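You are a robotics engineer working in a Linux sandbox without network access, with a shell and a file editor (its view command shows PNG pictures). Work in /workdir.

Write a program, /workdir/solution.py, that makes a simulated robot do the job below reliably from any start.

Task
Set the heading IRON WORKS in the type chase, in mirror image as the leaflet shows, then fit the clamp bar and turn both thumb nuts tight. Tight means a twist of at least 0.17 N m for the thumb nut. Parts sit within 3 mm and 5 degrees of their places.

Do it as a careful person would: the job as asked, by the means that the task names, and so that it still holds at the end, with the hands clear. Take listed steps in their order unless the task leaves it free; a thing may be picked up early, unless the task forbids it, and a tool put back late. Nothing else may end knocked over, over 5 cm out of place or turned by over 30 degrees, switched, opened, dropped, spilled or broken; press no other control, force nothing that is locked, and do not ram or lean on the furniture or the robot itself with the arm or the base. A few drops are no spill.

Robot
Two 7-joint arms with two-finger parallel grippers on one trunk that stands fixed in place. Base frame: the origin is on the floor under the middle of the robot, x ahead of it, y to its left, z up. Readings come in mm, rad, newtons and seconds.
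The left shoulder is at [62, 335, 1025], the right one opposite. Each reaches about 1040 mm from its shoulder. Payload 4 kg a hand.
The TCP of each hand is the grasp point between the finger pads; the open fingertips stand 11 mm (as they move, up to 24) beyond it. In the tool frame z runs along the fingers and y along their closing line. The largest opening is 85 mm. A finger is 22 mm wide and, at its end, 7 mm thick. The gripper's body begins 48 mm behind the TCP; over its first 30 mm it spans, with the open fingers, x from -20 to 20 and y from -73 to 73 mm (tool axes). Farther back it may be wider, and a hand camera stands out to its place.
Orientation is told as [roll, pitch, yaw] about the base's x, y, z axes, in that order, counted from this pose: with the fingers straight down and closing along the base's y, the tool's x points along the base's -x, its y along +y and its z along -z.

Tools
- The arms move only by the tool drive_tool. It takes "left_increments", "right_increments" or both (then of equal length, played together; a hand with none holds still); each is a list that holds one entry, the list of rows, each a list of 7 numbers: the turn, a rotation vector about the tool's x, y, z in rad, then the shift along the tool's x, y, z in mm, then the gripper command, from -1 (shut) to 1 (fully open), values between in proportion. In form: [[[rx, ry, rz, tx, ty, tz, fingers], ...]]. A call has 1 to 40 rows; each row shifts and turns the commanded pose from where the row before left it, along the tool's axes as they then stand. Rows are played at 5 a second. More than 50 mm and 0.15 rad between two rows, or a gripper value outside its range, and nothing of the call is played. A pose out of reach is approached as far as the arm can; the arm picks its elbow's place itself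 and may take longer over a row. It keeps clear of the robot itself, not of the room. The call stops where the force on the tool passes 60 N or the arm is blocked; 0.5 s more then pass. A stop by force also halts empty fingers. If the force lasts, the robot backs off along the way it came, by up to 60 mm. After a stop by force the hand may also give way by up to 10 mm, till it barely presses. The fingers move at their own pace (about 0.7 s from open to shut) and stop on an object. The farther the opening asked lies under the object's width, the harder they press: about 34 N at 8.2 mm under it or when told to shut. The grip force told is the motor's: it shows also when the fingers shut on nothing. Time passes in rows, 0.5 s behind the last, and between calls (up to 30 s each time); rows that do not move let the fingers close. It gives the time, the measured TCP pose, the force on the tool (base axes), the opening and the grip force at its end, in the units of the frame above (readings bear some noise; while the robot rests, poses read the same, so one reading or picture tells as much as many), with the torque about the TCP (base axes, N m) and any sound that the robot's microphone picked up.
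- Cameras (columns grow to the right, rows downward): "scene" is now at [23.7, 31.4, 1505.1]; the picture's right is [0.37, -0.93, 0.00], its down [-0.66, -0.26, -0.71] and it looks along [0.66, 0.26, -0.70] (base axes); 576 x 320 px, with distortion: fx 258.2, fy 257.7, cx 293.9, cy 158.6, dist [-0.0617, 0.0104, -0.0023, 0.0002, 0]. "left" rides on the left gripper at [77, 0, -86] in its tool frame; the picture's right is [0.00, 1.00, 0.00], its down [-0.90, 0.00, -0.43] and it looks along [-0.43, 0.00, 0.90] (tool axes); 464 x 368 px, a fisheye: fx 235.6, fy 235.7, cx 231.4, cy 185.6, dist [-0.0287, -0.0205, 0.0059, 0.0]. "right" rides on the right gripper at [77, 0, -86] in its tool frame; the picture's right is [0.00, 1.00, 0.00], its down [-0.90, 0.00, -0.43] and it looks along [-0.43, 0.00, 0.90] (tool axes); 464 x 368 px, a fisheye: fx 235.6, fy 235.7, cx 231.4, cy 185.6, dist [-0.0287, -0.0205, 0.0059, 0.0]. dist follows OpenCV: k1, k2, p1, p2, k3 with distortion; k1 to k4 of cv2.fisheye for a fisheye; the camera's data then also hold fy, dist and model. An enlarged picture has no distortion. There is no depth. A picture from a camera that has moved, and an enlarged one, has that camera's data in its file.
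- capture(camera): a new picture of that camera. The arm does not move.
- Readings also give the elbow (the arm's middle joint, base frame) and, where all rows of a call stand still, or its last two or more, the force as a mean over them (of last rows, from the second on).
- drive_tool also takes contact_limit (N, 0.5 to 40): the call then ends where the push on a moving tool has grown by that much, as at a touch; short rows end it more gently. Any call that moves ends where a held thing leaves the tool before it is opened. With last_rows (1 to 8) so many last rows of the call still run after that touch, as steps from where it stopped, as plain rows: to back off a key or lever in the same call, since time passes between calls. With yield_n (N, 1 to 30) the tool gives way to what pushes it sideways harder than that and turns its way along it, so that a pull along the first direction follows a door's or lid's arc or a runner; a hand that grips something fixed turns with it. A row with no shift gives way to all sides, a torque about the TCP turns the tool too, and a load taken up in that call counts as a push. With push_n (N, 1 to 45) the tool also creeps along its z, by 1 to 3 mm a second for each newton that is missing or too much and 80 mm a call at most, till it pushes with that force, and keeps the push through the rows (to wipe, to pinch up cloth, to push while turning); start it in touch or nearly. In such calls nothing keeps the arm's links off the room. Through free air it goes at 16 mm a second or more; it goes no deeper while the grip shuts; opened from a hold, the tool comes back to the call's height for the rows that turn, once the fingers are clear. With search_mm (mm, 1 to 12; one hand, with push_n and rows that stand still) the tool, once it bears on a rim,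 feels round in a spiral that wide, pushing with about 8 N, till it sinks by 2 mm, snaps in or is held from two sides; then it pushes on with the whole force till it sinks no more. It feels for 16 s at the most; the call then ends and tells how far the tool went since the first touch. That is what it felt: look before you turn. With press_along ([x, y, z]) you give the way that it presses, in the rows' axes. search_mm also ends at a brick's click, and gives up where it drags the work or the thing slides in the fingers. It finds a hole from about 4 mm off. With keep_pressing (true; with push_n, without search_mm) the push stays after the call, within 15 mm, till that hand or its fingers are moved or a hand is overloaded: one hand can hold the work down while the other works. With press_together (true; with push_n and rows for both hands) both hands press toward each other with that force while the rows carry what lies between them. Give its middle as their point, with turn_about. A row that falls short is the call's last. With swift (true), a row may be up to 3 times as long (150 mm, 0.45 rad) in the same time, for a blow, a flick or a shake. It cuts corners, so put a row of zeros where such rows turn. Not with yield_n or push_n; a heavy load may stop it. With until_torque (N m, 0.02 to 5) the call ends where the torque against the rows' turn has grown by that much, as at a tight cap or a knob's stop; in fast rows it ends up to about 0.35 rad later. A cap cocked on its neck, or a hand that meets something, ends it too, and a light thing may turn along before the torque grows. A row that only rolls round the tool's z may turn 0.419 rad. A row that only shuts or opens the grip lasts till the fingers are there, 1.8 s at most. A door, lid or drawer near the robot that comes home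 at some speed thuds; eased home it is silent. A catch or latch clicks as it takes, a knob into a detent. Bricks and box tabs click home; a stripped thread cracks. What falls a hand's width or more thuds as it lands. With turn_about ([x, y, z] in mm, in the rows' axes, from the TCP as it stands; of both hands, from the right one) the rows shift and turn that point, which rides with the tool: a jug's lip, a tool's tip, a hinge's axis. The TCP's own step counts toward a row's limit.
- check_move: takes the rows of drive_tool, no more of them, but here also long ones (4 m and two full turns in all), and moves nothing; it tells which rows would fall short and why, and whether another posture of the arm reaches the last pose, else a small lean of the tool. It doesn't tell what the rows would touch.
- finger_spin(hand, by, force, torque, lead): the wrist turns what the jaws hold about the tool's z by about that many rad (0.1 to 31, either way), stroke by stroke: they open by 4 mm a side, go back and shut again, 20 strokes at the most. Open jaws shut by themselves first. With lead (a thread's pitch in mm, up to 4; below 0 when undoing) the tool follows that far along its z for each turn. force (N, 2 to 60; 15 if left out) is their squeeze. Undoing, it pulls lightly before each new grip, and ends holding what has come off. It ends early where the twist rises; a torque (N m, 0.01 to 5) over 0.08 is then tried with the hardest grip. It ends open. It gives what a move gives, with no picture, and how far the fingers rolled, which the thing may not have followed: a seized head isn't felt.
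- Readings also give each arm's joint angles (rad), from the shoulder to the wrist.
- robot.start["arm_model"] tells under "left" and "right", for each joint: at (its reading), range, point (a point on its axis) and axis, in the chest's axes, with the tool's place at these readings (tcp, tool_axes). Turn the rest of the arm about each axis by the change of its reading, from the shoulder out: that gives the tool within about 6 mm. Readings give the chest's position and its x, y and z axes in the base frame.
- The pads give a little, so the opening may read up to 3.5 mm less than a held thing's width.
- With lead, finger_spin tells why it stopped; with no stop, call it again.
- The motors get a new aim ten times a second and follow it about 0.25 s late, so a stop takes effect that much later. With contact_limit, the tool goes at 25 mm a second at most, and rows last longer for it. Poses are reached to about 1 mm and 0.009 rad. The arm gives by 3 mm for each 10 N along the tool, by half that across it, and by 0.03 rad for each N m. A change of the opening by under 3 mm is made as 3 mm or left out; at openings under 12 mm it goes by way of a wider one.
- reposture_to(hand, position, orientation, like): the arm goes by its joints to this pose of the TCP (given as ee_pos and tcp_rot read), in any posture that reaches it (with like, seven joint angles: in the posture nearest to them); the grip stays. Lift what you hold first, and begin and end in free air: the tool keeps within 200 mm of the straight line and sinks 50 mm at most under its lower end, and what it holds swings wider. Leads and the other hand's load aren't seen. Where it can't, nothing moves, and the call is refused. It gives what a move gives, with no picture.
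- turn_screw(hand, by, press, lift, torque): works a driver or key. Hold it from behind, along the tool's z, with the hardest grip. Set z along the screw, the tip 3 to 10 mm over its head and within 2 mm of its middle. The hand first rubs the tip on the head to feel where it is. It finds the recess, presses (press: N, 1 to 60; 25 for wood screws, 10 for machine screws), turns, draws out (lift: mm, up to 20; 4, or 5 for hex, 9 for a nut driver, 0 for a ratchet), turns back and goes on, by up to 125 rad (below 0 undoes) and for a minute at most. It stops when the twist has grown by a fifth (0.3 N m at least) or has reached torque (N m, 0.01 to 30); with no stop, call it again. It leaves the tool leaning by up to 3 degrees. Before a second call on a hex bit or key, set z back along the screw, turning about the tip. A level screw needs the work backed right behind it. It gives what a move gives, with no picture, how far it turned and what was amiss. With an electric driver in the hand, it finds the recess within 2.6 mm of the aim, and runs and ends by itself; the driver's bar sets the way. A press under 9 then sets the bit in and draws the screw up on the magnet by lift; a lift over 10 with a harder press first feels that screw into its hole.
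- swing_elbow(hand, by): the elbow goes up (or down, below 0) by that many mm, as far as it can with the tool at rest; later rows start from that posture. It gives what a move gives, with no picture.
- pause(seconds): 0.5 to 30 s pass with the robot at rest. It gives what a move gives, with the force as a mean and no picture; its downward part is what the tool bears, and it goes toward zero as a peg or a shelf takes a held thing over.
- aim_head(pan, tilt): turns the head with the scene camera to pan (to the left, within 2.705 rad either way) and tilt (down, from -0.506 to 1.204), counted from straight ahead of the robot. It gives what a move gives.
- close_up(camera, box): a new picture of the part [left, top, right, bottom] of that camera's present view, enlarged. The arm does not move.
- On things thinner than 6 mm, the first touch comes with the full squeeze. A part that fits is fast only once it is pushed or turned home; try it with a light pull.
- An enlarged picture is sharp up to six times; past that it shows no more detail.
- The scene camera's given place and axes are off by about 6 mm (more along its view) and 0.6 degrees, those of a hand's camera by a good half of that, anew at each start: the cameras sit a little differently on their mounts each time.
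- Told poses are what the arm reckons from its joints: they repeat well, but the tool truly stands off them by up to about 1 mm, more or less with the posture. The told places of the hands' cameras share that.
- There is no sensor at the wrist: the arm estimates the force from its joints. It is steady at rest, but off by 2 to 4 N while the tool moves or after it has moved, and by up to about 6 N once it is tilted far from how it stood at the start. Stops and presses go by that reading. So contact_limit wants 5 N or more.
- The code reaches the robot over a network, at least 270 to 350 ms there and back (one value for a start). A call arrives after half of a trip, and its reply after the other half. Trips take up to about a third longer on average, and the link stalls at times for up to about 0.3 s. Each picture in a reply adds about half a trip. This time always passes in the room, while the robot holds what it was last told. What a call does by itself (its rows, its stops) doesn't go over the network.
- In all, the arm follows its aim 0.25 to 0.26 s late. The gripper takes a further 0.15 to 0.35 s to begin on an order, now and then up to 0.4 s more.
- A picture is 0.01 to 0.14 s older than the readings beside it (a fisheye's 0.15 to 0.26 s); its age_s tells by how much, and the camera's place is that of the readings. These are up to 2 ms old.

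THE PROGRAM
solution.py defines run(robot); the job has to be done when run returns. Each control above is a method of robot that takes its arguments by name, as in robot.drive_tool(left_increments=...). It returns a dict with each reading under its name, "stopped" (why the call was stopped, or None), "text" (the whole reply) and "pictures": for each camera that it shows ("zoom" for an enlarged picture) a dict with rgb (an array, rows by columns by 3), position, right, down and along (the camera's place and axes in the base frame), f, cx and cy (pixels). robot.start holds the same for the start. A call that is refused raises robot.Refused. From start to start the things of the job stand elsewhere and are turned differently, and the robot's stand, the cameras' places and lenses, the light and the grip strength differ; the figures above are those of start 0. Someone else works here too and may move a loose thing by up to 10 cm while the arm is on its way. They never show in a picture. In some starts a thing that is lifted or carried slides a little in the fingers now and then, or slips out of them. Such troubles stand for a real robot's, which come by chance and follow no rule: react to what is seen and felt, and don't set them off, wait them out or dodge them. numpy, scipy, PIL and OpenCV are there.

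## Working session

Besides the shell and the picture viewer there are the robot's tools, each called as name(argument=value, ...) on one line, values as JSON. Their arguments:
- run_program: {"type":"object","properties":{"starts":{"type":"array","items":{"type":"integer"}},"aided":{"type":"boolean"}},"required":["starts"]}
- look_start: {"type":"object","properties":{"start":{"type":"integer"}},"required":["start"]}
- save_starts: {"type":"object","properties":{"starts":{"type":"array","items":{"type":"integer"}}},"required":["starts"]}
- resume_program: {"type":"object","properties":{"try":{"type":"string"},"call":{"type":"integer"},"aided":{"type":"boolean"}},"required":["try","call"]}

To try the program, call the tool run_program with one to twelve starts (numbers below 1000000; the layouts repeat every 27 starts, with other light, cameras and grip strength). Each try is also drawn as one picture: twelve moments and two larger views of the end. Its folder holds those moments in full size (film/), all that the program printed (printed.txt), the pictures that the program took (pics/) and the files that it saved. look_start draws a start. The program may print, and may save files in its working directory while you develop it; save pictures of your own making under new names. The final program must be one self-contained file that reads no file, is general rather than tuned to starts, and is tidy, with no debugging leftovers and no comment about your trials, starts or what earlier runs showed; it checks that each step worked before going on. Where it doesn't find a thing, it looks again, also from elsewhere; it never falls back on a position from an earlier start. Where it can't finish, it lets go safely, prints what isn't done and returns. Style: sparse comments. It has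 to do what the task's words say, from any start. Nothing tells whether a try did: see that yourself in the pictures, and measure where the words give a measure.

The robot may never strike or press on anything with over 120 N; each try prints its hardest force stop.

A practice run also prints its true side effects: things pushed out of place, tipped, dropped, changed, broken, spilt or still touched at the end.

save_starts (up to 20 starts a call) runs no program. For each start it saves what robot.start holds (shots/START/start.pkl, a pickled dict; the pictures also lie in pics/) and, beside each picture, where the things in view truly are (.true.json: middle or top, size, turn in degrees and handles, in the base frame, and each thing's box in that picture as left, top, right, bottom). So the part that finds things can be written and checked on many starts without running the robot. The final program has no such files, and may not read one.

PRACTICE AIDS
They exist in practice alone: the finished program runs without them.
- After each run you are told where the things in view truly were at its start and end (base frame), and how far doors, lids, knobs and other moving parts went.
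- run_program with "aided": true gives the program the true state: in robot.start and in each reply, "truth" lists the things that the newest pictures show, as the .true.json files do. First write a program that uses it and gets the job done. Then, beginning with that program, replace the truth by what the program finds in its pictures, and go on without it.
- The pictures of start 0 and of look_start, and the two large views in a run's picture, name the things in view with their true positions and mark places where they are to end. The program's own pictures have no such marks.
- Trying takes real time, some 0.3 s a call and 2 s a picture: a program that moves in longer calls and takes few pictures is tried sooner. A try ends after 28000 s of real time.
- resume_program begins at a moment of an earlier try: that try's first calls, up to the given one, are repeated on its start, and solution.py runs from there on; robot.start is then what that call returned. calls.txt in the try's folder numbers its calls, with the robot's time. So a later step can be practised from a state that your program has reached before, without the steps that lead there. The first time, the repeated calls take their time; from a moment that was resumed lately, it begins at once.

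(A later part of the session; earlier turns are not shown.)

```bash
cd /workdir && ls && cat dev/dbg.py && cat dev/drop.py && wc -l src/*.py
```

```text
dev
pics
runs
shots
solution.py
src
src_v1
src_v2
src_v3
start0
summ.py
summ.txt
v.png
v2.png
import pickle, sys, time, traceback
np.set_printoptions(precision=2, suppress=True, linewidth=220)
LOG=[]; OUT=open('trace.txt','w')
def tr(*a): print(*a,file=OUT,flush=True)
def kind_of(n): return {'type chase':'chase','spacing block':'spacer','clamp bar':'bar','thumb nut':'nut'}.get(n, n[7].upper() if n.startswith('letter') else None)
class Spy:
    def __init__(s,r): s.r=r; s.start=r.start; s.Refused=r.Refused; s.n=0; s.job=None
    def __getattr__(s,n):
        def f(**k):
            r=getattr(s.r,n)(**k); s.n+=1
            fr=sys._getframe(1); st=[]
            while fr:
                if fr.f_code.co_name not in ('play','drive','move','look','look_round','run','attempt','fit','w','<module>','_run','bear','<genexpr>','<lambda>') and fr.f_code.co_filename==sys._getframe(0).f_code.co_filename: st.append(fr.f_code.co_name)
                fr=fr.f_back
            tag='<'.join(st[:4]); j=s.job
            if n=='close_up':
                a=j.left if k['camera']=='left' else j.right; p=dict(r['pictures']['zoom']); p['rgb']=cv2.imencode('.png',p['rgb'])[1]
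                LOG.append(dict(n=s.n,tag=tag,pic=p,truth=r.get('truth'),opening=a.opening,side=a.side,lens=a.lens.copy(),chase=j.chase,level=j.level,done=[STEPS.index(q) for q in j.done],held=j.held and (j.held.kind,j.grasp.grip.copy()),loose=[(p.kind,p.pose,p.score) for p in j.loose],lost=[(p.kind,p.pose) for p in j.lost]))
                tr(s.n,'pic',len(LOG)-1,tag)
            elif n!='check_move':
                h='left' if 'left_increments' in k or k.get('hand')=='left' else 'right'
                snd=[l for l in r['text'].split('\n') if 'sound' in l.lower() or 'heard' in l.lower()]
                tr(s.n,tag,h[0],'t',r['clock'],r[h+'_ee_pos'],'F',r[h+'_ft_force'],'op',r[h+'_opening'],'q7',round(r[h+'_joint angles'][6],1),(r['stopped'] or '')[:70],*snd,*[f'{q}={r[q]}' for q in ('fingers rolled','strokes') if q in r])
            return r
        return f
def _wrap(name,after):
    old=getattr(Job,name)
    def w(self,*a,**k):
        r=old(self,*a,**k); after(self,r,*a,**k); return r
    setattr(Job,name,w)
def _pp(p): return (p.kind,*[round(float(v),1) for v in p.centre],'up',*[round(float(v),2) for v in p.pose[2,:3]],'yaw',round(float(np.degrees(yaw_of(p.pose)))),'q',round(float(p.score),2))
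_wrap('survey',lambda j,r:tr('SURVEY level',round(j.level,2),'lens',j.left.lens,[(p.kind,*map(int,p.pose[:2,3]),round(float(p.score),2)) for p in j.loose]))
_wrap('measure',lambda j,r,s,v,*a:tr('MEASURE',s.name,a,r and (j.offset(s,r),round(float(wrap(yaw_of(inv(j.chase@s.place)@r.pose),r.shape.period))*100,1),'q',round(float(r.score),2))))
_wrap('pose_in_hand',lambda j,r,*a,**k:tr('HOLD',j.held.kind,(r[0]@j.grasp.grip)[:3,3],rotation_vector(r[0]@j.grasp.grip)*100,'q',round(r[1],2)))
_wrap('track_chase',lambda j,r,*a:tr('CHASE',r,j.chase[:3,3],round(np.degrees(yaw_of(j.chase)),1)))
_wrap('locate',lambda j,r,*a:tr('LOCATE',a[0],r and _pp(j.loose[-1])))
_wrap('lose',lambda j,r,p:tr('LOSE',_pp(p)))
_wrap('recheck',lambda j,r,p,g:tr('RECHECK',r,_pp(p),g.arm.side,g.spare))
_wrap('seek',lambda j,r,k,*a:tr('SEEK',[_pp(p) for p in j.loose if p.kind==k]))
_print=print
def print(*a,**k):
    _print(*a,**k)
    if 'file' not in k: _print('PRINT',*a,file=OUT,flush=True)
_run=run; _init=Job.__init__
def _i(self,robot): _init(self,robot); robot.job=self
Job.__init__=_i
def run(robot):
    t=time.time(); c=time.process_time()
    try: _run(Spy(robot))
    finally: pickle.dump(LOG,open('log.pkl','wb')); tr('real',round(time.time()-t),'cpu',round(time.process_time()-c))
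_rng=None; _dropped=set(); _carry=Job.carry; _in_fit=[None]
_fit=Job.fit
def _f(self,step):
    _in_fit[0]=step; tr('STEP',step.name); _fit(self,step)
Job.fit=_f
def _truth(j,kind):
    r=j.robot.capture(camera='scene'); r2=j.robot.capture(camera='left'); T={}
    for t in (r.get('truth') or [])+(r2.get('truth') or []):
        if kind_of(t['name'])==kind: T[tuple(t['centre'])]=(t['centre'],'in chase',apply(inv(j.chase),t['centre']).round(1).tolist(),t['yaw'],'tilt',t['tilt'])
    tr('TRUTH',kind,list(T.values()))
def _c(self,pose):
    global _rng
    step=_in_fit[0]
    if _rng is None: _rng=np.random.default_rng(int(abs(self.chase[0,3]*1000))%100000)
    if sys._getframe(1).f_code.co_name=='fit' and step not in _dropped and _rng.random()<DROP_P:
        _dropped.add(step); arm=self.grasp.arm; part=self.held
        mode=_rng.random()
        if mode<.35: _carry(self,pose); tr('DROP hover',step.name); g=arm.gap; arm.fingers(self.grasp.width+3)
        else:
            d=(part.pose[:3,3]-pose[:3,3])*[1,1,0]; d=apply(flat(yaw=_rng.normal()*.6),d/norm(d)); r=_rng.uniform(0,45)
            p0=shifted(pose@flat(yaw=_rng.normal()*.2),d*(r+60)); p1=shifted(p0,-d*70)
            if arm.slack(self.aloft(p0)@self.grasp.grip)<0 or self.room(self.aloft(p0)@self.grasp.grip)<5: d=-d; p0=shifted(pose,d*(r+60)); p1=shifted(p0,-d*70)
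            _carry(self,p0); tr('DROP moving',step.name,r); g=arm.gap; arm.gap=self.grasp.width+3; arm.drive(self.aloft(p1)@self.grasp.grip,step=24.,settle=1)
        arm.fingers(g)
        try: self.bear(settle=1)
        finally: _truth(self,part.kind)
    _carry(self,pose)
Job.carry=_c
_l=Job.locate
def _loc(self,kind,*a):
    r=_l(self,kind,*a); _truth(self,kind); return r
Job.locate=_loc
_wrap('pick',lambda j,r,p,g:tr('PICKED',_pp(p),g.arm.side,g.width,split(p.pose@g.grip)[1]))
DROP_P=.75
def _rd(self,step):
    self.left.spin(.3); self.done.add(step); raise DeadEnd('test ends')
def _fn(self,step):
    self.bear(self.at(step, z=14), settle=1); self.left.arrived(); self.bear(self.at(step, z=5), contact_limit=6, step=2.0)
    self.held=None; self.left.spin(.3); self.check(step)
Job.fit_nut=_fn
  302 src/a_geom.py
  555 src/b_vision.py
  159 src/c_arm.py
  283 src/d_job.py
  294 src/e_hands.py
  343 src/f_job.py
 1936 total
```

```bash
cd /workdir && cat src/a_geom.py src/b_vision.py
```

```text
"""Sets IRON WORKS in the type chase, fits the clamp bar and tightens both thumb nuts."""
import functools
import itertools
import re

import cv2
import numpy as np
from numpy.lib.stride_tricks import sliding_window_view
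from numpy.linalg import inv, norm
from scipy import ndimage, sparse

PI = np.pi
EX, EY, EZ = np.eye(3)


# ---------------------------------------------------------------- poses (4 x 4, mm)

def rotation(vector):
    return cv2.Rodrigues(np.array(vector, float))[0]


def rotation_vector(matrix):
    return cv2.Rodrigues(np.array(matrix[:3, :3], float))[0].ravel()


def frame(position=(0, 0, 0), turn=(0, 0, 0)):
    pose = np.eye(4)
    pose[:3, :3] = rotation(turn)
    pose[:3, 3] = position
    return pose


def flat(x=0.0, y=0.0, z=0.0, yaw=0.0):
    return frame((x, y, z), (0, 0, yaw))


def nudge(v):
    """A small motion: a shift in mm, then a turn in hundredths of a radian."""
    return frame(v[:3], np.asarray(v[3:6]) / 100)


def shifted(pose, offset):
    return frame(offset) @ pose


def raised(pose, height):
    return shifted(pose, (0, 0, height))


def apply(pose, points):
    return np.asarray(points, float) @ pose[:3, :3].T + pose[:3, 3]


def righting(direction):
    """The shortest turn that makes a direction point up."""
    axis = np.cross(direction, EZ)
    return frame(turn=(axis / norm(axis) if norm(axis) > 1e-6 else EX) * np.arctan2(norm(axis), direction[2]))


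def yaw_of(pose):
    return np.arctan2(pose[1, 0], pose[0, 0])


def tilt_of(pose):
    return np.arccos(np.clip(pose[2, 2], -1, 1))


def wrap(angle, period=2 * PI):
    return (angle + period / 2) % period - period / 2


def apart(a, b):
    return norm(a[:2, 3] - b[:2, 3])


def corners(box):
    return np.array(list(itertools.product(*zip(*box))), float)


def box_distance(points, box):
    return norm(np.maximum(0, np.maximum(np.subtract(box[0], points), points - np.array(box[1]))), axis=-1)


# ---------------------------------------------------------------- the parts

# Chase frame: on the table under its middle, x toward the end wall, y toward the first line.
FLOOR, RAIL_TOP, WALL, RAIL_END = 10.0, 20.0, 86.0, -40.4
RAIL_IN, RAIL_OUT, LINE_Y = 7.4, 37.6, 22.5
STUD_X, STUD_Y, STUD_TOP, PITCH = -74.0, 30.0, 30.0, 1.25
HOLE_X = -8.0
LINES = ((LINE_Y, ("spacer", "I", "R", "O", "N", "spacer")), (-LINE_Y, ("W", "O", "R", "K", "S")))
WIDTHS = dict(I=13, R=22, O=26, N=28, W=36, K=24, S=20, E=18, M=32)
BODY, RELIEF = 20.0, 3.0
EITHER, BOTH, OUTLINE = 0, 1, 2


def arc(x, y, a, b, start, end, grow=0.0, power=2.0):
    t = np.radians(np.linspace(start, end, int(abs(end - start) / 12) + 2))
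    c, s = (np.sign(v) * abs(v) ** (2 / power) for v in (np.cos(t), np.sin(t)))
    normal = np.stack([b * np.cos(t), a * np.sin(t)], 1)
    return list(np.stack([x + a * c, y + b * s], 1) + grow * normal / norm(normal, axis=1)[:, None])


def glyph_outlines():
    """The mirrored letters from above: outer contours anticlockwise, counters clockwise."""
    def half_turned(points):
        return points + [(-x, -y) for x, y in points]

    def mirrored(points):
        return points + [(-x, y) for x, y in points[::-1]]

    spine = arc(0, 5.4, 6.3, 5.4, -90, 160, 2.2) + arc(0, 5.4, 6.3, 5.4, 160, -90, -2.2)[:-1]
    return dict(
        I=[half_turned([(2.2, -13), (2.2, 13)])],
        R=[[(5.1, -13), (9.5, -13), (9.5, 13)] + arc(-1.1, 5, 8, 8, 90, 248)
           + [(-9.5, -13), (-4.4, -13), (0.8, -3), (5.1, -3)],
           [(5.1, 8.6), (5.1, 1.4)] + arc(-1.1, 5, 3.6, 3.6, 270, 90)],
        O=[arc(0, 0, 11.5, 13, 0, 360, power=2.5)[1:], arc(0, 0, 7.1, 8.6, 360, 0, power=2.9)[1:]],
        N=[half_turned([(-12.5, -13), (-7.4, -13), (8.1, 6.6), (8.1, -13), (12.5, -13)])],
        W=[mirrored([(0.01, 4.9), (4.9, -13), (9.6, -13), (16.3, 13), (11.7, 13), (7.2, -4.3), (2.3, 13)])],
        K=[[(6.1, -13), (10.5, -13), (10.5, 13), (6.1, 13), (6.1, 2.1), (-3.9, 13), (-9.8, 13), (-0.2, 1.3),
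            (-10.1, -13), (-4.6, -13), (3, -2.3), (6.1, -5.3)]],
        S=[half_turned(spine)],
        E=[[(-7.5, -13), (7.5, -13), (7.5, 13), (-7.5, 13), (-7.5, 8.6), (3.1, 8.6), (3.1, 2.2), (-5.3, 2.2),
            (-5.3, -2.2), (3.1, -2.2), (3.1, -8.6), (-7.5, -8.6)]],
        M=[mirrored([(2, -13), (10.1, 5.1), (10.1, -13), (14.5, -13), (14.5, 13), (8.8, 13), (0.01, -6.4)])])


class Shape:
    """Edge samples of a rigid part, each with the normals of the two faces that meet there."""

    def __init__(self, size, period=2 * PI):
        self.size = np.array(size, float)
        self.period = period
        self.box = (self.size * [-0.5, -0.5, 0], self.size * [0.5, 0.5, 1])
        self.solids = []
        self.samples = np.zeros((0, 14))

    def edge(self, a, b, face1, face2, rule=EITHER, weight=1.0, step=2.0):
        a, b = np.array(a, float), np.array(b, float)
        length = norm(b - a)
        n = max(1, round(length / step))
        if length > 0.3:
            rest = [*(b - a) / length, *face1, *face2, rule, weight]
            self.samples = np.vstack([self.samples] + [[*(a + (b - a) * (i + 0.5) / n), *rest] for i in range(n)])

    def prism(self, contour, bottom, top, rule=EITHER, weight=1.0, step=2.0):
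        for a, b in zip(contour, np.roll(contour, -1, 0)):
            side = np.array([b[1] - a[1], a[0] - b[0], 0]) / max(norm(np.subtract(a, b)), 1e-6)
            if top is not None:
                self.edge((*a, top), (*b, top), EZ, side, rule, weight, step)
            if bottom is not None:
                self.edge((*a, bottom), (*b, bottom), side, side, BOTH, weight, step)

    def cuboid(self, low, high, weight=1.0, step=2.0):
        ends = np.array([low, high], float)
        for k, i, j in itertools.product(range(3), (0, 1), (0, 1)):
            u, v = (k + 1) % 3, (k + 2) % 3
            line = ends.copy()
            line[:, u], line[:, v] = ends[i, u], ends[j, v]
            self.edge(*line, np.eye(3)[u] * (2 * i - 1), np.eye(3)[v] * (2 * j - 1), EITHER, weight, step)
        self.solids.append((low, high))


def chase_shape():
    chase = Shape((200, 110, RAIL_TOP))
    top, lip, plate = RAIL_TOP, RAIL_TOP - 1.7, FLOOR - 1.6

    def edge(*args):
        chase.edge(*args, step=3.0)

    for s in (1, -1):
        edge((-100, 55 * s, 0), (100, 55 * s, 0), s * EY, s * EY, BOTH)
        edge((-100, 54.9 * s, plate), (RAIL_END, 54.9 * s, plate), EZ, s * EY)
        edge((RAIL_END, 54.9 * s, top), (100, 54.9 * s, top), EZ, s * EY)
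        for y, side in ((RAIL_IN, s), (RAIL_OUT, -s)):
            slope = (EZ + side * EY) / np.sqrt(2)
            edge((RAIL_END, s * y, lip), (WALL, s * y, lip), slope, side * EY)
            edge((RAIL_END, s * y - 1.7 * side, top), (WALL, s * y - 1.7 * side, top), EZ, slope, EITHER, 0.3)
        for y0, y1 in ((0, 5.5), (40, 54)):
            edge((RAIL_END, s * y0, top), (RAIL_END, s * y1, top), EZ, -EX)
            edge((RAIL_END, s * y0, plate), (RAIL_END, s * y1, plate), EZ, -EX, BOTH, 0.5)
        edge((WALL - 0.5, s * 9, lip), (WALL - 0.5, s * 36, lip), (EZ - EX) / np.sqrt(2), -EX)
        edge((WALL + 1.4, s * 9, top), (WALL + 1.4, s * 36, top), EZ, (EZ - EX) / np.sqrt(2), EITHER, 0.5)
        edge((100 * s, -55, 0), (100 * s, 55, 0), s * EX, s * EX, BOTH)
        chase.prism(arc(STUD_X, s * STUD_Y, 3, 3, 0, 360)[::2], None, STUD_TOP, EITHER, 0.3)
        chase.solids += [((RAIL_END, s * 46.4 - 8.6, 0), (100, s * 46.4 + 8.6, lip)),
                         ((STUD_X - 4, s * STUD_Y - 4, 0), (STUD_X + 4, s * STUD_Y + 4, STUD_TOP))]
    edge((-99.7, -55, plate), (-99.7, 55, plate), EZ, -EX)
    edge((99.9, -55, top), (99.9, 55, top), EZ, EX)
    chase.solids += [((-100, -55, 0), (100, 55, plate)), ((WALL, -55, 0), (100, 55, lip)),
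                     ((RAIL_END, -RAIL_IN, 0), (100, RAIL_IN, lip))]
    return chase


def make_shapes():
    shapes = dict(chase=chase_shape(), spacer=Shape((19.5, 30, 19), PI), bar=Shape((46, 100, 10)),
                  nut=Shape((24, 24, 12), PI / 18))
    for letter, contours in GLYPHS.items():
        half = WIDTHS[letter] / 2
        block = shapes[letter] = Shape((2 * half, 30, BODY), PI if letter in "IONS" else 2 * PI)
        block.cuboid((0.1 - half, -14.9, 0), (half - 0.1, 14.9, BODY), 0.25)
        for contour in contours:
            block.prism(np.array(contour), BODY, BODY + RELIEF, OUTLINE, step=1.5)
    shapes["spacer"].cuboid((-9.6, -14.8, 0), (9.6, 14.8, 19), step=1.5)
    bar, nut = shapes["bar"], shapes["nut"]
    bar.cuboid((-23, -50, 0), (23, 50, 10), step=3.0)
    bar.edge((19.8, -50, 10), (19.8, 50, 10), EZ, EZ, step=3.0)
    for s in (1, -1):
        bar.prism(arc(HOLE_X, s * STUD_Y, 4.7, 4.7, 360, 0), None, 10, weight=1.5)
    nut.prism(arc(0, 0, 11.1, 11.1, 0, 360), None, 12)
    nut.prism(arc(0, 0, 4.15, 4.15, 360, 0), None, 12)
    nut.prism(arc(0, 0, 11.6, 11.6, 0, 360), 0.7, None, weight=0.5)
    nut.solids.append(((-9, -9, 0), (9, 9, 12)))
    return shapes


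GLYPHS = glyph_outlines()
SHAPES = make_shapes()


def height_of(kind):
    return STUD_TOP if kind == "chase" else SHAPES[kind].size[2] + RELIEF * (kind in GLYPHS)


def bounds(kind):
    low, high = SHAPES[kind].box
    return low, np.array([high[0], high[1], height_of(kind)])


def centre_of(kind):
    return flat(z=SHAPES[kind].size[2] / 2)


def lowest(kind, pose):
    return apply(pose, corners(bounds(kind)))[:, 2].min()


class Part:
    def __init__(self, kind, pose, score=1.0):
        self.kind, self.pose, self.score = kind, pose, score
        self.shape = SHAPES[kind]

    @property
    def centre(self):
        return (self.pose @ centre_of(self.kind))[:3, 3]

    @property
    def upright(self):
        return tilt_of(self.pose) < 0.05

    @property
    def solid(self):
        return self.pose, bounds(self.kind)


# ---------------------------------------------------------------- the hand

# Hand frame: at the TCP, z toward the wrist, y along the closing line, the camera on the side of -x.
TOOL_AXES = np.array([-1.0, 1.0, -1.0])
MOUNT = np.array([[0, 0.90283, 0.43, -77], [1, 0, 0, 0], [0, 0.43, -0.90283, 86.5], [0, 0, 0, 1.0]])
OPEN = 85.0


def fingertip(opening):
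    """How far the fingertips stand beyond the TCP."""
    return np.sqrt(57.0 ** 2 - (opening / 2 - 5.3) ** 2) - 32.4


def both_sides(box):
    (x0, y0, z0), (x1, y1, z1) = box
    return [box, ((x0, -y1, z0), (x1, -y0, z1))]


def gripper_boxes(opening):
    y, z = opening / 2, -fingertip(opening)
    return (both_sides(((-11, y, z), (11, y + 7, z + 37)))
            + both_sides(((-7.5, y + 7, z + 6.5), (7.5, y + 13.5, z + 45)))
            + both_sides(((-18, min(y, 17), z + 39), (18, y + 40, 70))) + [((-20, -73, 48), (20, 73, 75))])


@functools.cache
def hand_points(opening):
    """Points on the undersides of the fingers, the gripper's body, the camera and the wrist."""
    boxes = gripper_boxes(opening) + [((-103, -25, 74), (55, 25, 120))]
    boxes += [((-45, -45, z), (45, 45, z + 80)) for z in (150, 230)]
    return np.array([(x, y, low[2]) for low, high in boxes for x in np.linspace(low[0], high[0], 7)
                     for y in np.linspace(low[1], high[1], 3 if high[1] - low[1] < 10 else 6)])


def pad_shape(opening):
    """The light side faces of the finger pads."""
    pads = Shape((1, 1, 1))
    y, z = opening / 2, -fingertip(opening)
    for s in (1, -1):
        for d in (1.6, 6.8):
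            pads.edge((-11, s * (y + d), z + 5), (-11, s * (y + d), z + 34), -EX, -EX)
        for d in (1.8, 36.0):
            pads.edge((-11, s * (y + 2.3), z + d), (-11, s * (y + 6.1), z + d), -EX, -EX, step=0.6)
    return pads


# ---------------------------------------------------------------- pictures

class View:
    """An enlarged picture from a hand camera. arm.lens is that camera's offset from its told place."""

    def __init__(self, picture, arm):
        self.rgb = picture["rgb"].astype(np.float32)
        self.smooth = cv2.GaussianBlur(self.rgb, (0, 0), 0.7)
        self.K = np.array([[picture["f"], 0, picture["cx"]], [0, picture["f"], picture["cy"]], [0, 0, 1]])
        self.told = frame(picture["position"])
        u, _, v = np.linalg.svd(np.stack([picture[k] for k in ("right", "down", "along")], 1))
        self.told[:3, :3] = u @ v
        self.hand = self.told @ inv(MOUNT)
        self.arm, self.opening = arm, arm.opening
        self.wood = wood_colour(self.smooth)

    @property
    def camera(self):
        return self.told @ nudge(self.arm.lens)

    def pixels(self, points):
        q = points @ self.K.T
        return q[:, :2] / np.maximum(q[:, 2:], 1e-3)

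    def gripper(self):
        return [(self.hand, box) for box in gripper_boxes(self.opening)]

    def plan(self, plane, half, cover=(), step=1.0):
        """The picture as laid flat on a plane, and where that plane is in view."""
        to_camera = inv(self.camera)
        local = to_camera @ plane
        warp = self.K @ local[:3, [0, 1, 3]] @ np.array([[step, 0, -half], [0, step, -half], [0, 0, 1]])
        seen = np.ones(self.rgb.shape[:2], np.uint8)
        for pose, box in self.gripper() + list(cover):
            outline = cv2.convexHull(self.pixels(apply(to_camera @ pose, corners(box))).astype(np.int32))
            cv2.fillConvexPoly(seen, outline, 0)
        size = (int(2 * half / step) + 1,) * 2
        blur = cv2.GaussianBlur(self.rgb, (0, 0), max(0.4, 0.4 * step * self.K[0, 0] / abs(local[2, 3])))
        image = cv2.warpPerspective(blur, warp, size, flags=cv2.INTER_LINEAR | cv2.WARP_INVERSE_MAP,
                                    borderMode=cv2.BORDER_REPLICATE)
        seen = cv2.warpPerspective(cv2.erode(seen, np.ones((3, 3))), warp, size,
                                   flags=cv2.INTER_NEAREST | cv2.WARP_INVERSE_MAP)
        rows, columns = np.indices(size)
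        return image, (seen > 0) & (warp[2, 0] * columns + warp[2, 1] * rows + warp[2, 2] > 0)


def hues(rgb):
    log = np.log(rgb + 10)
    return log[..., 0] - log[..., 1], log[..., 1] - log[..., 2]


def wood_colour(rgb):
    pixels = rgb[::4, ::4].reshape(-1, 3)
    red, yellow = hues(pixels)
    warmth = red + yellow
    bright = pixels[:, 0] > 0.4 * np.percentile(pixels[:, 0], 90)
    return np.median(pixels[bright & (warmth >= 0.7 * np.percentile(warmth[bright], 85))], axis=0)


def features(image, wood):
    """Maps that are near 0 on the table and near 1 on each sort of part."""
    red, yellow = hues(image)
    wood_red, wood_yellow = hues(wood)
    red, yellow = red - wood_red, yellow - wood_yellow
    warm = np.clip(image[..., 0] - 0.8 * image[..., 2], 0, None) / (wood[0] - 0.8 * wood[2])
    cold = np.clip(-(red + yellow) / max(wood_red + wood_yellow, 0.3), -0.2, 1.3)
    return dict(ink=-np.log(warm + 0.35), cold=cold, red=np.clip(red / 0.25, -0.3, 1.2),
                yellow=np.clip((yellow - red) / 0.5, -0.3, 1.2), wood=(cold < 0.55) & (warm > 0.12))


# ---------------------------------------------------------------- fitting shapes to edges

def hidden(points, eye, box):
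    way = eye - points
    way[abs(way) < 1e-9] = 1e-9
< truncated lines 378-563 >
... return Templates(labels, [draw(GLYPHS[k], yaw, 24) for k, yaw in labels],
                     [draw([footprint(k, 3 if k == "I" else 1.5)], yaw, 24) for k, yaw in labels])


def silhouette_templates(kind, slant, step):
    """slant: how far the foot of a part appears from its top, per mm of height."""
    size = SHAPES[kind].size
    half = step * np.ceil((norm(size[:2]) / 2 + norm(slant) * size[2] + 5 * step) / step)
    if kind == "nut":
        ring = draw([arc(0, 0, 11.2, 11.2, 0, 360), arc(0, 0, 4.2, 4.2, 360, 0)], 0, half)
        return Templates([(kind, 0)], [ring], [draw([footprint(kind, 4)], 0, half)])
    turns = np.arange(0, PI, PI / (36 if kind == "spacer" else 60))
    patterns, weights = [], []
    for yaw in turns:
        top = footprint(kind) @ rotation((0, 0, yaw))[:2, :2].T
        hull = cv2.convexHull(np.vstack([top, top + slant * size[2]]).astype(np.float32))[:, 0]
        patterns.append(draw([hull], 0, half, step))
        weights.append(cv2.dilate(patterns[-1], cv2.getStructuringElement(cv2.MORPH_ELLIPSE, (11, 11))))
        if kind == "chase":
            weights[-1] -= draw([footprint(kind, -14)], yaw, half, step)
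    return Templates([(kind, yaw) for yaw in turns], patterns, weights, step)


LETTERS = letter_templates()
# kind: feature, map step, least correlation, least contrast
LOOKS = dict(spacer=("red", 1.0, 0.6, 0.3), nut=("yellow", 1.0, 0.55, 0.25), bar=("cold", 2.0, 0.65, 0.4),
             chase=("cold", 4.0, 0.7, 0.5), letter=("ink", 1.0, 0.62, 0.2))


def peaks_of(response, least, spacing):
    top = (response == ndimage.maximum_filter(response, spacing)) & (response > least)
    return sorted(np.argwhere(top)[:, ::-1].astype(float), key=lambda p: -response[int(p[1]), int(p[0])])


def find(view, sort, around, radius, cover=(), table=None, spread=ON_TABLE):
    """Upright parts of one sort within radius of a pose on the plane that they stand on, best first."""
    name, step, least, contrast = LOOKS[sort]
    size = SHAPES["W" if sort == "letter" else sort].size
    top = size[2] + (RELIEF / 2 if sort == "letter" else 0)
    half = step * np.ceil((radius + norm(size[:2]) / 2 + 25) / step)
    plane = around @ flat(z=top)
    image, seen = view.plan(plane, half, cover, step)
    maps = features(image, view.wood)
    feature = maps[name]

    def mean(values, sigma):
        return (cv2.GaussianBlur((values * seen).astype(np.float32), (0, 0), sigma / step)
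                / (cv2.GaussianBlur(seen.astype(np.float32), (0, 0), sigma / step) + 0.05))

    if sort == "letter":
        response, floor = mean(feature - mean(feature, 16), 5), 0.05
    elif sort == "chase":
        filled = ndimage.grey_closing(feature, 9)
        response, floor = mean(filled, 35) - 0.5 * mean(filled, 90), 0.2
    else:
        response, floor = mean(feature, size[0] / 4), 0.7 * contrast
    among_wood = mean(maps["wood"], max(18, size[0])) > 0.35
    eye = (inv(plane) @ view.camera)[:3, 3]
    parts = []
    for peak in peaks_of(response * among_wood * seen, floor, int(max(13, size[0] / 2) / step))[:40]:
        spot = peak * step - half
        if norm(spot) > radius + size[0] / 3 or (table and not table.margin(apply(around, (*spot, 0)))):
            continue
        templates = LETTERS if sort == "letter" else silhouette_templates(
            sort, (eye[:2] - spot) / (eye[2] + size[2]), step)
        hits = templates.match(feature, seen, peak, 11)
        options = []
        for score, strength, kind, yaw, at in hits[:3]:
            if score > max(least, hits[0][0] - 0.1) and strength > contrast:
                guess = around @ flat(*(at * step - half), 0, yaw)
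                if sort == "bar":
                    turns, how = [PI * reversed_bar(view, guess)], dict(starts=guesses((0, 1.5, 3), range(-4, 5, 2)))
                else:
                    turns, how = [0, PI] if sort == "chase" else [0], dict(reaches=(1.5 * step,) * 2 + REACHES[1:])
                fits = [refine([view], SHAPES[kind], guess @ flat(yaw=turn), spread, cover, **how) for turn in turns]
                options += [Part(kind, pose, (score + quality) / 2) for pose, quality in fits]
        parts += sorted(options, key=lambda part: -part.score)[:1]
    return distinct([part for part in parts if sort != "letter" or inked(view, part)])


def ink_levels(view, kind, pose):
    """How dark a letter's face is, and how much darker the letter itself."""
    image, _ = view.plan(pose @ flat(z=BODY + 2), 20)
    ink = features(image, view.wood)["ink"]
    glyph = draw(GLYPHS[kind], 0, 20)
    face = ink[(draw([footprint(kind, -0.5)], 0, 20) > 0.5) & (cv2.dilate(glyph, np.ones((3, 3))) < 0.3)].mean()
    return face, ink[glyph > 0.9].mean() - face


def inked(view, part):
    """Tells a letter on a light face from a shadow of much the same shape."""
    face, contrast = ink_levels(view, part.kind, part.pose)
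    return face < (0.03 if part.kind == "I" else 0.3) and contrast > 0.45


def reversed_bar(view, pose):
    """Whether the red edge of a bar lies on the other side than this pose has it."""
    image, seen = view.plan(pose @ flat(z=10), 48)
    red = np.where(seen, hues(image)[0], -1)
    near, far = (red[:, 48 + side * np.arange(16, 28)].max(1) for side in (1, -1))
    return np.percentile(far, 70) > np.percentile(near, 70)


def overlap(a, b):
    def inside(p, q):
        return box_distance(apply(inv(q.pose), p.centre), q.shape.box) < p.shape.size.min() / 2 - 3
    return inside(a, b) or inside(b, a)


def distinct(parts):
    kept = []
    for part in sorted(parts, key=lambda p: -p.score):
        if not any(overlap(part, other) for other in kept):
            kept.append(part)
    return kept


def sort_of(kind):
    return "letter" if kind in GLYPHS else kind


def edge_maps(view, scale):
    """For eight directions, whether an edge runs that way near each pixel of the shrunken picture."""
    small = cv2.resize(view.smooth, None, fx=2 * scale, fy=2 * scale, interpolation=cv2.INTER_AREA)
    dx, dy = (cv2.Sobel(small, cv2.CV_32F, *order) / 8 for order in ((1, 0), (0, 1)))
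    slopes = np.array([norm(dy * np.cos(a) - dx * np.sin(a), axis=2) for a in np.arange(8) * PI / 8])
    slopes /= small.mean(2) + 40
    steepest = slopes.max(0) + 1e-6
    maps = np.clip(steepest / 0.04 - 0.3, 0, 1) * (slopes / steepest) ** 10
    maps = np.array([cv2.resize(cv2.dilate(m.astype(np.float32), np.ones((3, 3))), None, fx=0.5, fy=0.5,
                                interpolation=cv2.INTER_AREA) for m in maps])
    return ndimage.gaussian_filter(maps - 0.5 * maps.mean(0), (0, 0.5, 0.5))


def orientations(kind):
    ups = np.array([d for d in itertools.product(range(-3, 4), repeat=3) if max(np.abs(d)) == 3], float)
    if kind == "nut":
        ups = np.array([(np.sin(a), 0, np.cos(a)) for a in np.arange(7) * PI / 12])
    elif kind == "bar":
        ups = np.array([(x, y, 1) for x in np.arange(-5, 6) / 6 for y in np.arange(-4, 5) / 9])
    elif SHAPES[kind].period < 2 * PI:
        ups = ups[ups[:, 1] >= 0]
    turns = np.arange(0, 2 * PI - 0.01, PI / (30 if kind == "bar" else 12))
    return np.array([flat(yaw=turn)[:3, :3] @ righting(up)[:3, :3] for up in ups for turn in turns])


def edge_scores(view, kind, turns, centres):
    """How well the edges of a part match a picture, for each orientation and each of some nearby centres."""
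    to_camera = inv(view.camera)
    middle = centres.mean(0)
    uv = view.pixels(apply(to_camera, middle + np.vstack([np.zeros(3), np.eye(3)])))
    scale = apply(to_camera, middle)[2] / view.K[0, 0] / 1.6
    project = scale * (uv[1:] - uv[0]).T @ turns
    s = SHAPES[kind].samples
    eye = view.camera[:3, 3] - middle
    eye = eye / norm(eye) @ turns
    weight = facing(s, eye @ s[:, 6:9].T, eye @ s[:, 9:12].T) * np.where(s[:, 12] == EITHER, 1, 0.4)
    weight /= weight.sum(1, keepdims=True) + 10
    offset = np.rint(project @ (s[:, :3] - centre_of(kind)[:3, 3]).T).astype(int)
    tangent = project @ s[:, 3:6].T
    direction = np.rint(np.arctan2(tangent[:, 1], tangent[:, 0]) * 8 / PI).astype(int) % 8
    half = abs(offset).max()
    size = 2 * half + 1
    cell = (direction * size + offset[:, 1] + half) * size + offset[:, 0] + half
    used = np.nonzero(weight)
    templates = sparse.csr_matrix((weight[used].astype(np.float32), (used[0], cell[used])), (len(turns), 8 * size ** 2))
    maps = edge_maps(view, scale)
    at = np.rint((view.pixels(apply(to_camera, centres)) + 0.5) * scale - 0.5).astype(int)
    at, back = np.unique(np.clip(at, 0, np.array(maps.shape[:0:-1]) - 1), axis=0, return_inverse=True)
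    windows = sliding_window_view(np.pad(maps, ((0, 0), (half, half), (half, half))), (size, size), (1, 2))
    return (templates @ np.moveaxis(windows[:, at[:, 1], at[:, 0]], 1, 3).reshape(-1, len(at)))[:, back.ravel()]


def depth_in(points, solids):
    """How deep each point lies in the solids; below zero, about how far it is from them."""
    depths = []
    for pose, (low, high) in solids:
        local = apply(inv(pose), points)
        depths.append(np.minimum(local - low, high - local).min(-1))
    return np.max(depths, axis=0)


def find_fallen(views, kind, around, radius, solids):
    """A part that lies in any pose on or among the solids, within radius of a point on the table."""
    size, turns = SHAPES[kind].size, orientations(kind)
    tile = np.mgrid[-19:20:2.0, -19:20:2.0, 4:52:2.5].reshape(3, -1).T
    hits = []
    for offset in np.mgrid[-200:201:40, -200:201:40, 0:1].reshape(3, -1).T:
        if norm(offset) > radius:
            continue
        centres = around + offset + tile
        gap = -depth_in(centres, solids)
        centres = centres[(gap > size.min() / 2 - 3) & (gap < norm(np.sort(size)[:2]) / 2 + 4)]
        if len(centres):
            scores = sum(edge_scores(view, kind, turns, centres) for view in views)
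            hits += [(scores[i, j], turns[i], centres[j]) for i, j in enumerate(scores.argmax(1))]
    body = apply(inv(centre_of(kind)), SHAPES[kind].samples[::3, :3])
    tried, found = [], []
    for _, turn, centre in sorted(hits, key=lambda hit: -hit[0])[:3000]:
        if len(tried) < 80 and depth_in(body @ turn.T + centre, solids).max() < 5 and not any(
                norm(centre - c) < 5 and np.trace(turn.T @ t) > 2.85 for t, c in tried):
            tried.append((turn, centre))
            guess = frame(centre, rotation_vector(turn)) @ inv(centre_of(kind))
            pose, quality = refine(views, SHAPES[kind], guess, ANY_POSE, solids, (3, 2.5) + REACHES)
            sunk = depth_in(apply(pose, SHAPES[kind].samples[:, :3]), solids).max()
            found.append(Part(kind, pose, quality - 0.1 * max(0, sunk - 2, -sunk - 2.5)))
    return sorted(found, key=lambda part: -part.score)


def table_level(views, aims):
    """The height at which neighbouring pictures of the table agree best."""
    def texture(view, plane):
        image, seen = view.plan(plane, 120, step=3.0)
        grey = np.log(image.mean(2) + 20)
        return np.clip(grey - cv2.GaussianBlur(grey, (0, 0), 3), -0.1, 0.1), seen

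    def agreement(z):
        total = 0.0
        for i in range(len(views) - 1):
            plane = flat(*(aims[i] + aims[i + 1])[:2] / 2, z)
            (a, seen_a), (b, seen_b) = texture(views[i], plane), texture(views[i + 1], plane)
            a, b = a[seen_a & seen_b], b[seen_a & seen_b]
            total += a @ b / (norm(a) * norm(b) + 1)
        return total

    return max(aims[0][2] + np.arange(-120, 121, 6), key=agreement)


def pad_sights(views):
    return [(view, pad_shape(view.opening), lambda x: inv(MOUNT @ nudge(np.pad(x, (0, 3)))), []) for view in views]


def lens_by_pads(views):
    """Roughly how a camera sits on its mount, by where it sees the finger pads."""
    starts = itertools.product(range(-8, 9, 2), range(-8, 9, 2), range(-16, 17, 4))
    return np.pad(best_fit(pad_sights(views), (6, 6, 8), starts, (2, 1.5, 1), (1, 0.7, 0.6))[0], (0, 3))


def calibrate(pad_views, chase_views, chase):
    """Fits how the camera sits on its mount together with the chase's pose; returns the quality and both."""
    def chase_at(x):
        return chase @ nudge([*x[6:9], 0, 0, x[9]])

    def sight(view):
        return view, SHAPES["chase"], lambda x: inv(view.told @ nudge(x)) @ chase_at(x), view.gripper()

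    sights = pad_sights(pad_views) + [sight(view) for view in chase_views]
    rough = lens_by_pads(pad_views)
    starts = [np.array([*rough, *shift, 0]) for shift in itertools.product((-4, 0, 4), repeat=3)]
    for _ in range(4):
        x, quality = best_fit(sights, (5, 5, 6, 0.6, 0.6, 0.6, 8, 8, 10, 5), starts, (3, 2.5, 2, 1.5, 1),
                              (1.5, 1, 1, 0.7, 0.6, 0.6))
        chase = chase_at(x)
    return quality, x[:6], chase


class Table:
    """Where the table top is bare or holds only parts, and how far that is from what stands behind it."""
    STEP, HALF = 4.0, 700.0

    def __init__(self, views, middle, chase):
        self.middle = middle
        wood, glares = False, []
        for view in views:
            image, seen = view.plan(middle, self.HALF, step=self.STEP)
            maps = features(image, view.wood)
            wood = wood | (seen & maps["wood"] & (maps["cold"] < 0.3))
            change = np.max([ndimage.morphological_gradient(m, 3) for m in (maps["cold"], np.log(image.mean(2) + 20))], 0)
            glares.append(seen & (maps["cold"] < 0.6) & (change < 0.15) & (image[..., 0] > 0.9 * view.wood[0]))
        top = cv2.morphologyEx(wood.astype(np.uint8), cv2.MORPH_OPEN, np.ones((3, 3)))
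        cv2.fillConvexPoly(top, self.cells(apply(chase, np.pad(footprint("chase", 8), ((0, 0), (0, 1))))), 1)
        labels = ndimage.label(top)[0]
        top = labels == labels[tuple(self.cells(chase[:3, 3])[::-1])]
        # Glare is as pale as the floor, but no edge parts it from the wood.
        for glare in glares:
            seeds = ndimage.binary_erosion(top & wood & glare, iterations=2)
            top |= ndimage.binary_dilation(ndimage.binary_propagation(seeds, mask=glare))
        top = ndimage.binary_fill_holes(cv2.morphologyEx(top.astype(np.uint8), cv2.MORPH_CLOSE, np.ones((13, 13))))
        self.inside = ndimage.distance_transform_edt(top) * self.STEP
        behind = ~top & np.maximum.accumulate(top, axis=1)
        self.room = (ndimage.distance_transform_edt(~behind) - ndimage.distance_transform_edt(behind)) * self.STEP

    def cells(self, points):
        at = (np.asarray(points)[..., :2] - self.middle[:2, 3] + self.HALF) / self.STEP
        return np.clip(np.rint(at), 0, 2 * self.HALF / self.STEP).astype(np.int32)

    def margin(self, points):
        return self.inside[tuple(self.cells(points).T[::-1])]

    def room_at(self, points):
        """Leaflet stands recede from their feet, so there is more room higher up."""
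        recess = np.interp(points[:, 2] - self.middle[2, 3], (0, 160, 285, 330), (0, 40, 40, 400))
        return self.room[tuple(self.cells(points).T[::-1])] + recess
```

```bash
cd /workdir && sed -n 72,262p src/b_vision.py
```

```text
def hidden(points, eye, box):
    way = eye - points
    way[abs(way) < 1e-9] = 1e-9
    a, b = (np.add(box[0], 0.35) - points) / way, (np.subtract(box[1], 0.35) - points) / way
    near, far = np.minimum(a, b).max(1), np.maximum(a, b).min(1)
    return (near < far) & (far > 0) & (near < 1)


def facing(samples, one, two):
    """Which edge samples show, given how far the two faces of each are turned to the eye."""
    return np.choose(samples[:, 12].astype(int),
                     [np.maximum(one, two) > 0.1, np.minimum(one, two) > 0.1, (one > 0.1) & (two <= 0.1)])


def visible_samples(view, shape, local, cover):
    """local: the shape's pose in the camera frame; cover: (pose, box) pairs that may hide it."""
    s = shape.samples
    eye = inv(local)[:3, 3]
    way = eye - s[:, :3]
    way /= norm(way, axis=1)[:, None]
    keep = facing(s, (way * s[:, 6:9]).sum(1), (way * s[:, 9:12]).sum(1))
    uv = view.pixels(apply(local, s[:, :3]))
    keep &= (uv > 4).all(1) & (uv < np.array(view.rgb.shape[1::-1]) - 5).all(1)
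    s = s[keep]
    for box in shape.solids:
        s = s[~hidden(s[:, :3], eye, box)]
    for pose, box in cover:
        there = inv(pose) @ view.camera
        s = s[~hidden(apply(there @ local, s[:, :3]), there[:3, 3], box)]
    return s


def edge_profiles(view, uv, normal, reach):
    """Offsets (pixels) across each predicted edge point, the colour step at each, and its peaks."""
    offsets = np.arange(-np.ceil(reach) - 2, np.ceil(reach) + 2.1, 0.5)
    profile = 0
    for side in (-2, -1, 0, 1, 2):
        at = (uv + side * normal[:, ::-1] * [-1, 1])[:, None] + offsets[None, :, None] * normal[:, None]
        profile = profile + cv2.remap(view.smooth, at.astype(np.float32), None, cv2.INTER_LINEAR,
                                      borderMode=cv2.BORDER_REPLICATE) / 5
    slope = norm(profile[:, 2:] - profile[:, :-2], axis=2) / (profile[:, 1:-1].mean(2) + 40)
    return offsets[2:-2], slope, slope[:, 1:-1] * (slope[:, 1:-1] > slope[:, :-2]) * (slope[:, 1:-1] >= slope[:, 2:])


def sureness(step):
    return np.clip(step / 0.05 - 0.2, 0, 1)


def find_edges(view, uv, normal, reach):
    """Offset (pixels) and sureness of the best colour step across each predicted edge point."""
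    offsets, slope, peaks = edge_profiles(view, uv, normal, reach)
    best = (np.sqrt(peaks) * np.exp(-(offsets / reach) ** 2)).argmax(1)
    rows = np.arange(len(uv))
    a, b, c = (slope[rows, best + k] for k in range(3))
    fine = np.clip(0.25 * (a - c) / np.minimum(a - 2 * b + c, -1e-9), -0.25, 0.25)
    return offsets[best] + fine, sureness(peaks[rows, best])


def predicted_edges(sights, x):
    """A sight is (view, shape, x -> pose in the camera frame, cover). For each one: the view, its pixels per mm,
    and the visible edge points' weights, pixels, normals and motions along those per unit of x."""
    for view, shape, place, cover in sights:
        local = place(x)
        s = visible_samples(view, shape, local, cover)
        if len(s):
            points = apply(local, s[:, :3])
            uv = view.pixels(points)
            normal = (view.pixels(apply(local, s[:, :3] + 0.1 * s[:, 3:6])) - uv)[:, ::-1] * [1, -1]
            normal /= norm(normal, axis=1)[:, None] + 1e-9
            jacobian = np.stack([((view.pixels(apply(place(x + d), s[:, :3])) - uv) * normal).sum(1) / 0.01
                                 for d in 0.01 * np.eye(len(x))], 1)
            yield view, view.K[0, 0] / np.median(points[:, 2]), s[:, 13], uv, normal, jacobian


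def fit(sights, spread, reaches, start=0.0):
    """Robust least squares on edges. Returns x and the share of the visible edges that were found."""
    spread = np.array(spread, float)
    x = start + np.zeros(len(spread))
    for reach in reaches:
        system, side = np.diag(spread ** -2), -x / spread ** 2
        found, expected = 0.0, 8.0
        for view, scale, worth, uv, normal, jacobian in predicted_edges(sights, x):
            window = max(reach * scale, 1.5)
            offset, sure = find_edges(view, uv, normal, window)
            weight = worth * sure / (1 + (offset / (0.45 * window)) ** 2) ** 2 / max(0.25 * scale, 0.7) ** 2
            system += jacobian.T @ (jacobian * weight[:, None])
            side += jacobian.T @ (weight * offset)
            found += (worth * sure) @ (abs(offset) < max(0.35 * scale, 0.8))
            expected += worth.sum()
        x = x + np.linalg.solve(system, side)
    return x, found / expected


def scan(sights, grid):
    """The point of a fine grid of small motions at which the most edges match."""
    total = np.zeros(len(grid))
    for view, scale, worth, uv, normal, jacobian in predicted_edges(sights, 0 * grid[0]):
        moves = np.float32(jacobian) @ np.float32(grid).T
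        offsets, _, peaks = edge_profiles(view, uv, normal, min(abs(moves).max(), 20 * scale))
        match = ndimage.gaussian_filter1d(sureness(peaks), max(0.8 * scale, 1.5))
        index = np.clip(2 * (moves - offsets[0]) + 0.5, 0, len(offsets) - 1).astype(np.int32)
        total += worth @ np.take_along_axis(match, index, 1)
    return grid[total.argmax()]


def best_fit(sights, spread, starts, coarse, fine):
    """Fits from several starts, as an edge is easily taken for its neighbour."""
    trials = sorted((fit(sights, spread, coarse, start) for start in starts), key=lambda trial: -trial[1])
    return max((fit(sights, spread, fine, x) for x, _ in trials[:3]), key=lambda trial: trial[1])


def guesses(x=(0,), y=(0,), z=(0,), pitch=(0,), yaw=(0,)):
    return np.array(list(itertools.product(x, y, z, [0.0], pitch, yaw)))


ON_TABLE = (5, 5, 0.05, 0.02, 0.02, 10)
UNKNOWN_HEIGHT = (5, 5, 10, 0.02, 0.02, 10)
ANY_POSE = (4, 4, 4, 20, 20, 20)
REACHES = (2.5, 2.0, 1.5, 1.0, 0.7, 0.6)


def refine(views, shape, pose, spread=ON_TABLE, cover=(), reaches=REACHES, middle=None, starts=None, grid=None):
    """The pose that fits the pictures best, and how well. spread is along and about the axes of middle."""
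    if middle is None:
        middle = pose @ flat(z=shape.size[2] / 2)
    back = inv(middle) @ pose

    def sight(view):
        base = inv(view.camera) @ middle
        return view, shape, lambda x: base @ nudge(x) @ back, view.gripper() + list(cover)

    sights = [sight(view) for view in views]
    if starts is not None:
        x, quality = best_fit(sights, spread, starts, (1.5, 1.2, 1, 0.8), (0.7, 0.6, 0.6))
    else:
        x, quality = fit(sights, spread, reaches, 0.0 if grid is None else scan(sights, grid))
    return middle @ nudge(x) @ back, quality


# ---------------------------------------------------------------- finding parts

def draw(contours, yaw, half, step=1.0):
    size = int(2 * half / step) + 1
    canvas = np.zeros((3 * size, 3 * size), np.uint8)
    turn = rotation((0, 0, yaw))[:2, :2]
    cv2.fillPoly(canvas, [np.rint(((np.array(c) @ turn.T + half) / step * 3 + 1) * 16).astype(np.int32)
                          for c in contours], 255, shift=4)
    return cv2.resize(canvas, (size, size), interpolation=cv2.INTER_AREA).astype(np.float32) / 255


def footprint(kind, grow=0.0):
    x, y = SHAPES[kind].size[:2] / 2 + grow
    return np.array(arc(0, 0, x, y, 0, 360) if kind == "nut" else [(-x, -y), (x, -y), (x, y), (-x, y)])


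class Templates:
    """A stack of weighted patterns, correlated with a map round a point."""

    def __init__(self, labels, patterns, weights, step=1.0):
        self.labels, self.step, self.size = labels, step, len(patterns[0])
        pattern = np.array([cv2.GaussianBlur(p, (0, 0), 0.6).ravel() for p in patterns])
        self.weight = np.array([w.ravel() for w in weights])
        self.first, self.second = self.weight * pattern, self.weight * pattern ** 2

    def match(self, feature, seen, centre, search):
        """For each kind: (correlation, contrast, kind, yaw, pixel) of its best placing."""
        span = (self.size + 2 * search,) * 2
        centre = np.rint(centre)
        mask = cv2.getRectSubPix(np.pad(seen, 1).astype(np.float32), span, tuple(centre + 1))
        value = cv2.getRectSubPix(feature.astype(np.float32), span, tuple(centre)) * mask
        m, v = (sliding_window_view(a, (self.size,) * 2).reshape(-1, self.size ** 2).T
                for a in (mask, value))
        n, t, f = self.weight @ m + 1e-3, self.first @ m, self.weight @ v
        cross = self.first @ v - t * f / n
        pattern_variance = self.second @ m - t * t / n + 1e-3
        score = cross / np.sqrt(np.maximum(pattern_variance * (self.weight @ (v * v) - f * f / n), 0) + 1e-3)
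        score *= np.clip(n / self.weight.sum(1)[:, None] / 0.4 - 1, 0, 1)
        best = {}
        for i, j in enumerate(score.argmax(1)):
            kind, yaw = self.labels[i]
            if kind not in best or score[i, j] > best[kind][0]:
                at = centre + np.array(divmod(j, 2 * search + 1))[::-1] - search
                best[kind] = (score[i, j], cross[i, j] / pattern_variance[i, j], kind, yaw, at)
        return sorted(best.values(), key=lambda hit: -hit[0])


def letter_templates():
    labels = [(k, yaw) for k in GLYPHS for yaw in np.arange(0, SHAPES[k].period - 0.01, PI / 30)]
    return Templates(labels, [draw(GLYPHS[k], yaw, 24) for k, yaw in labels],
                     [draw([footprint(k, 3 if k == "I" else 1.5)], yaw, 24) for k, yaw in labels])
```

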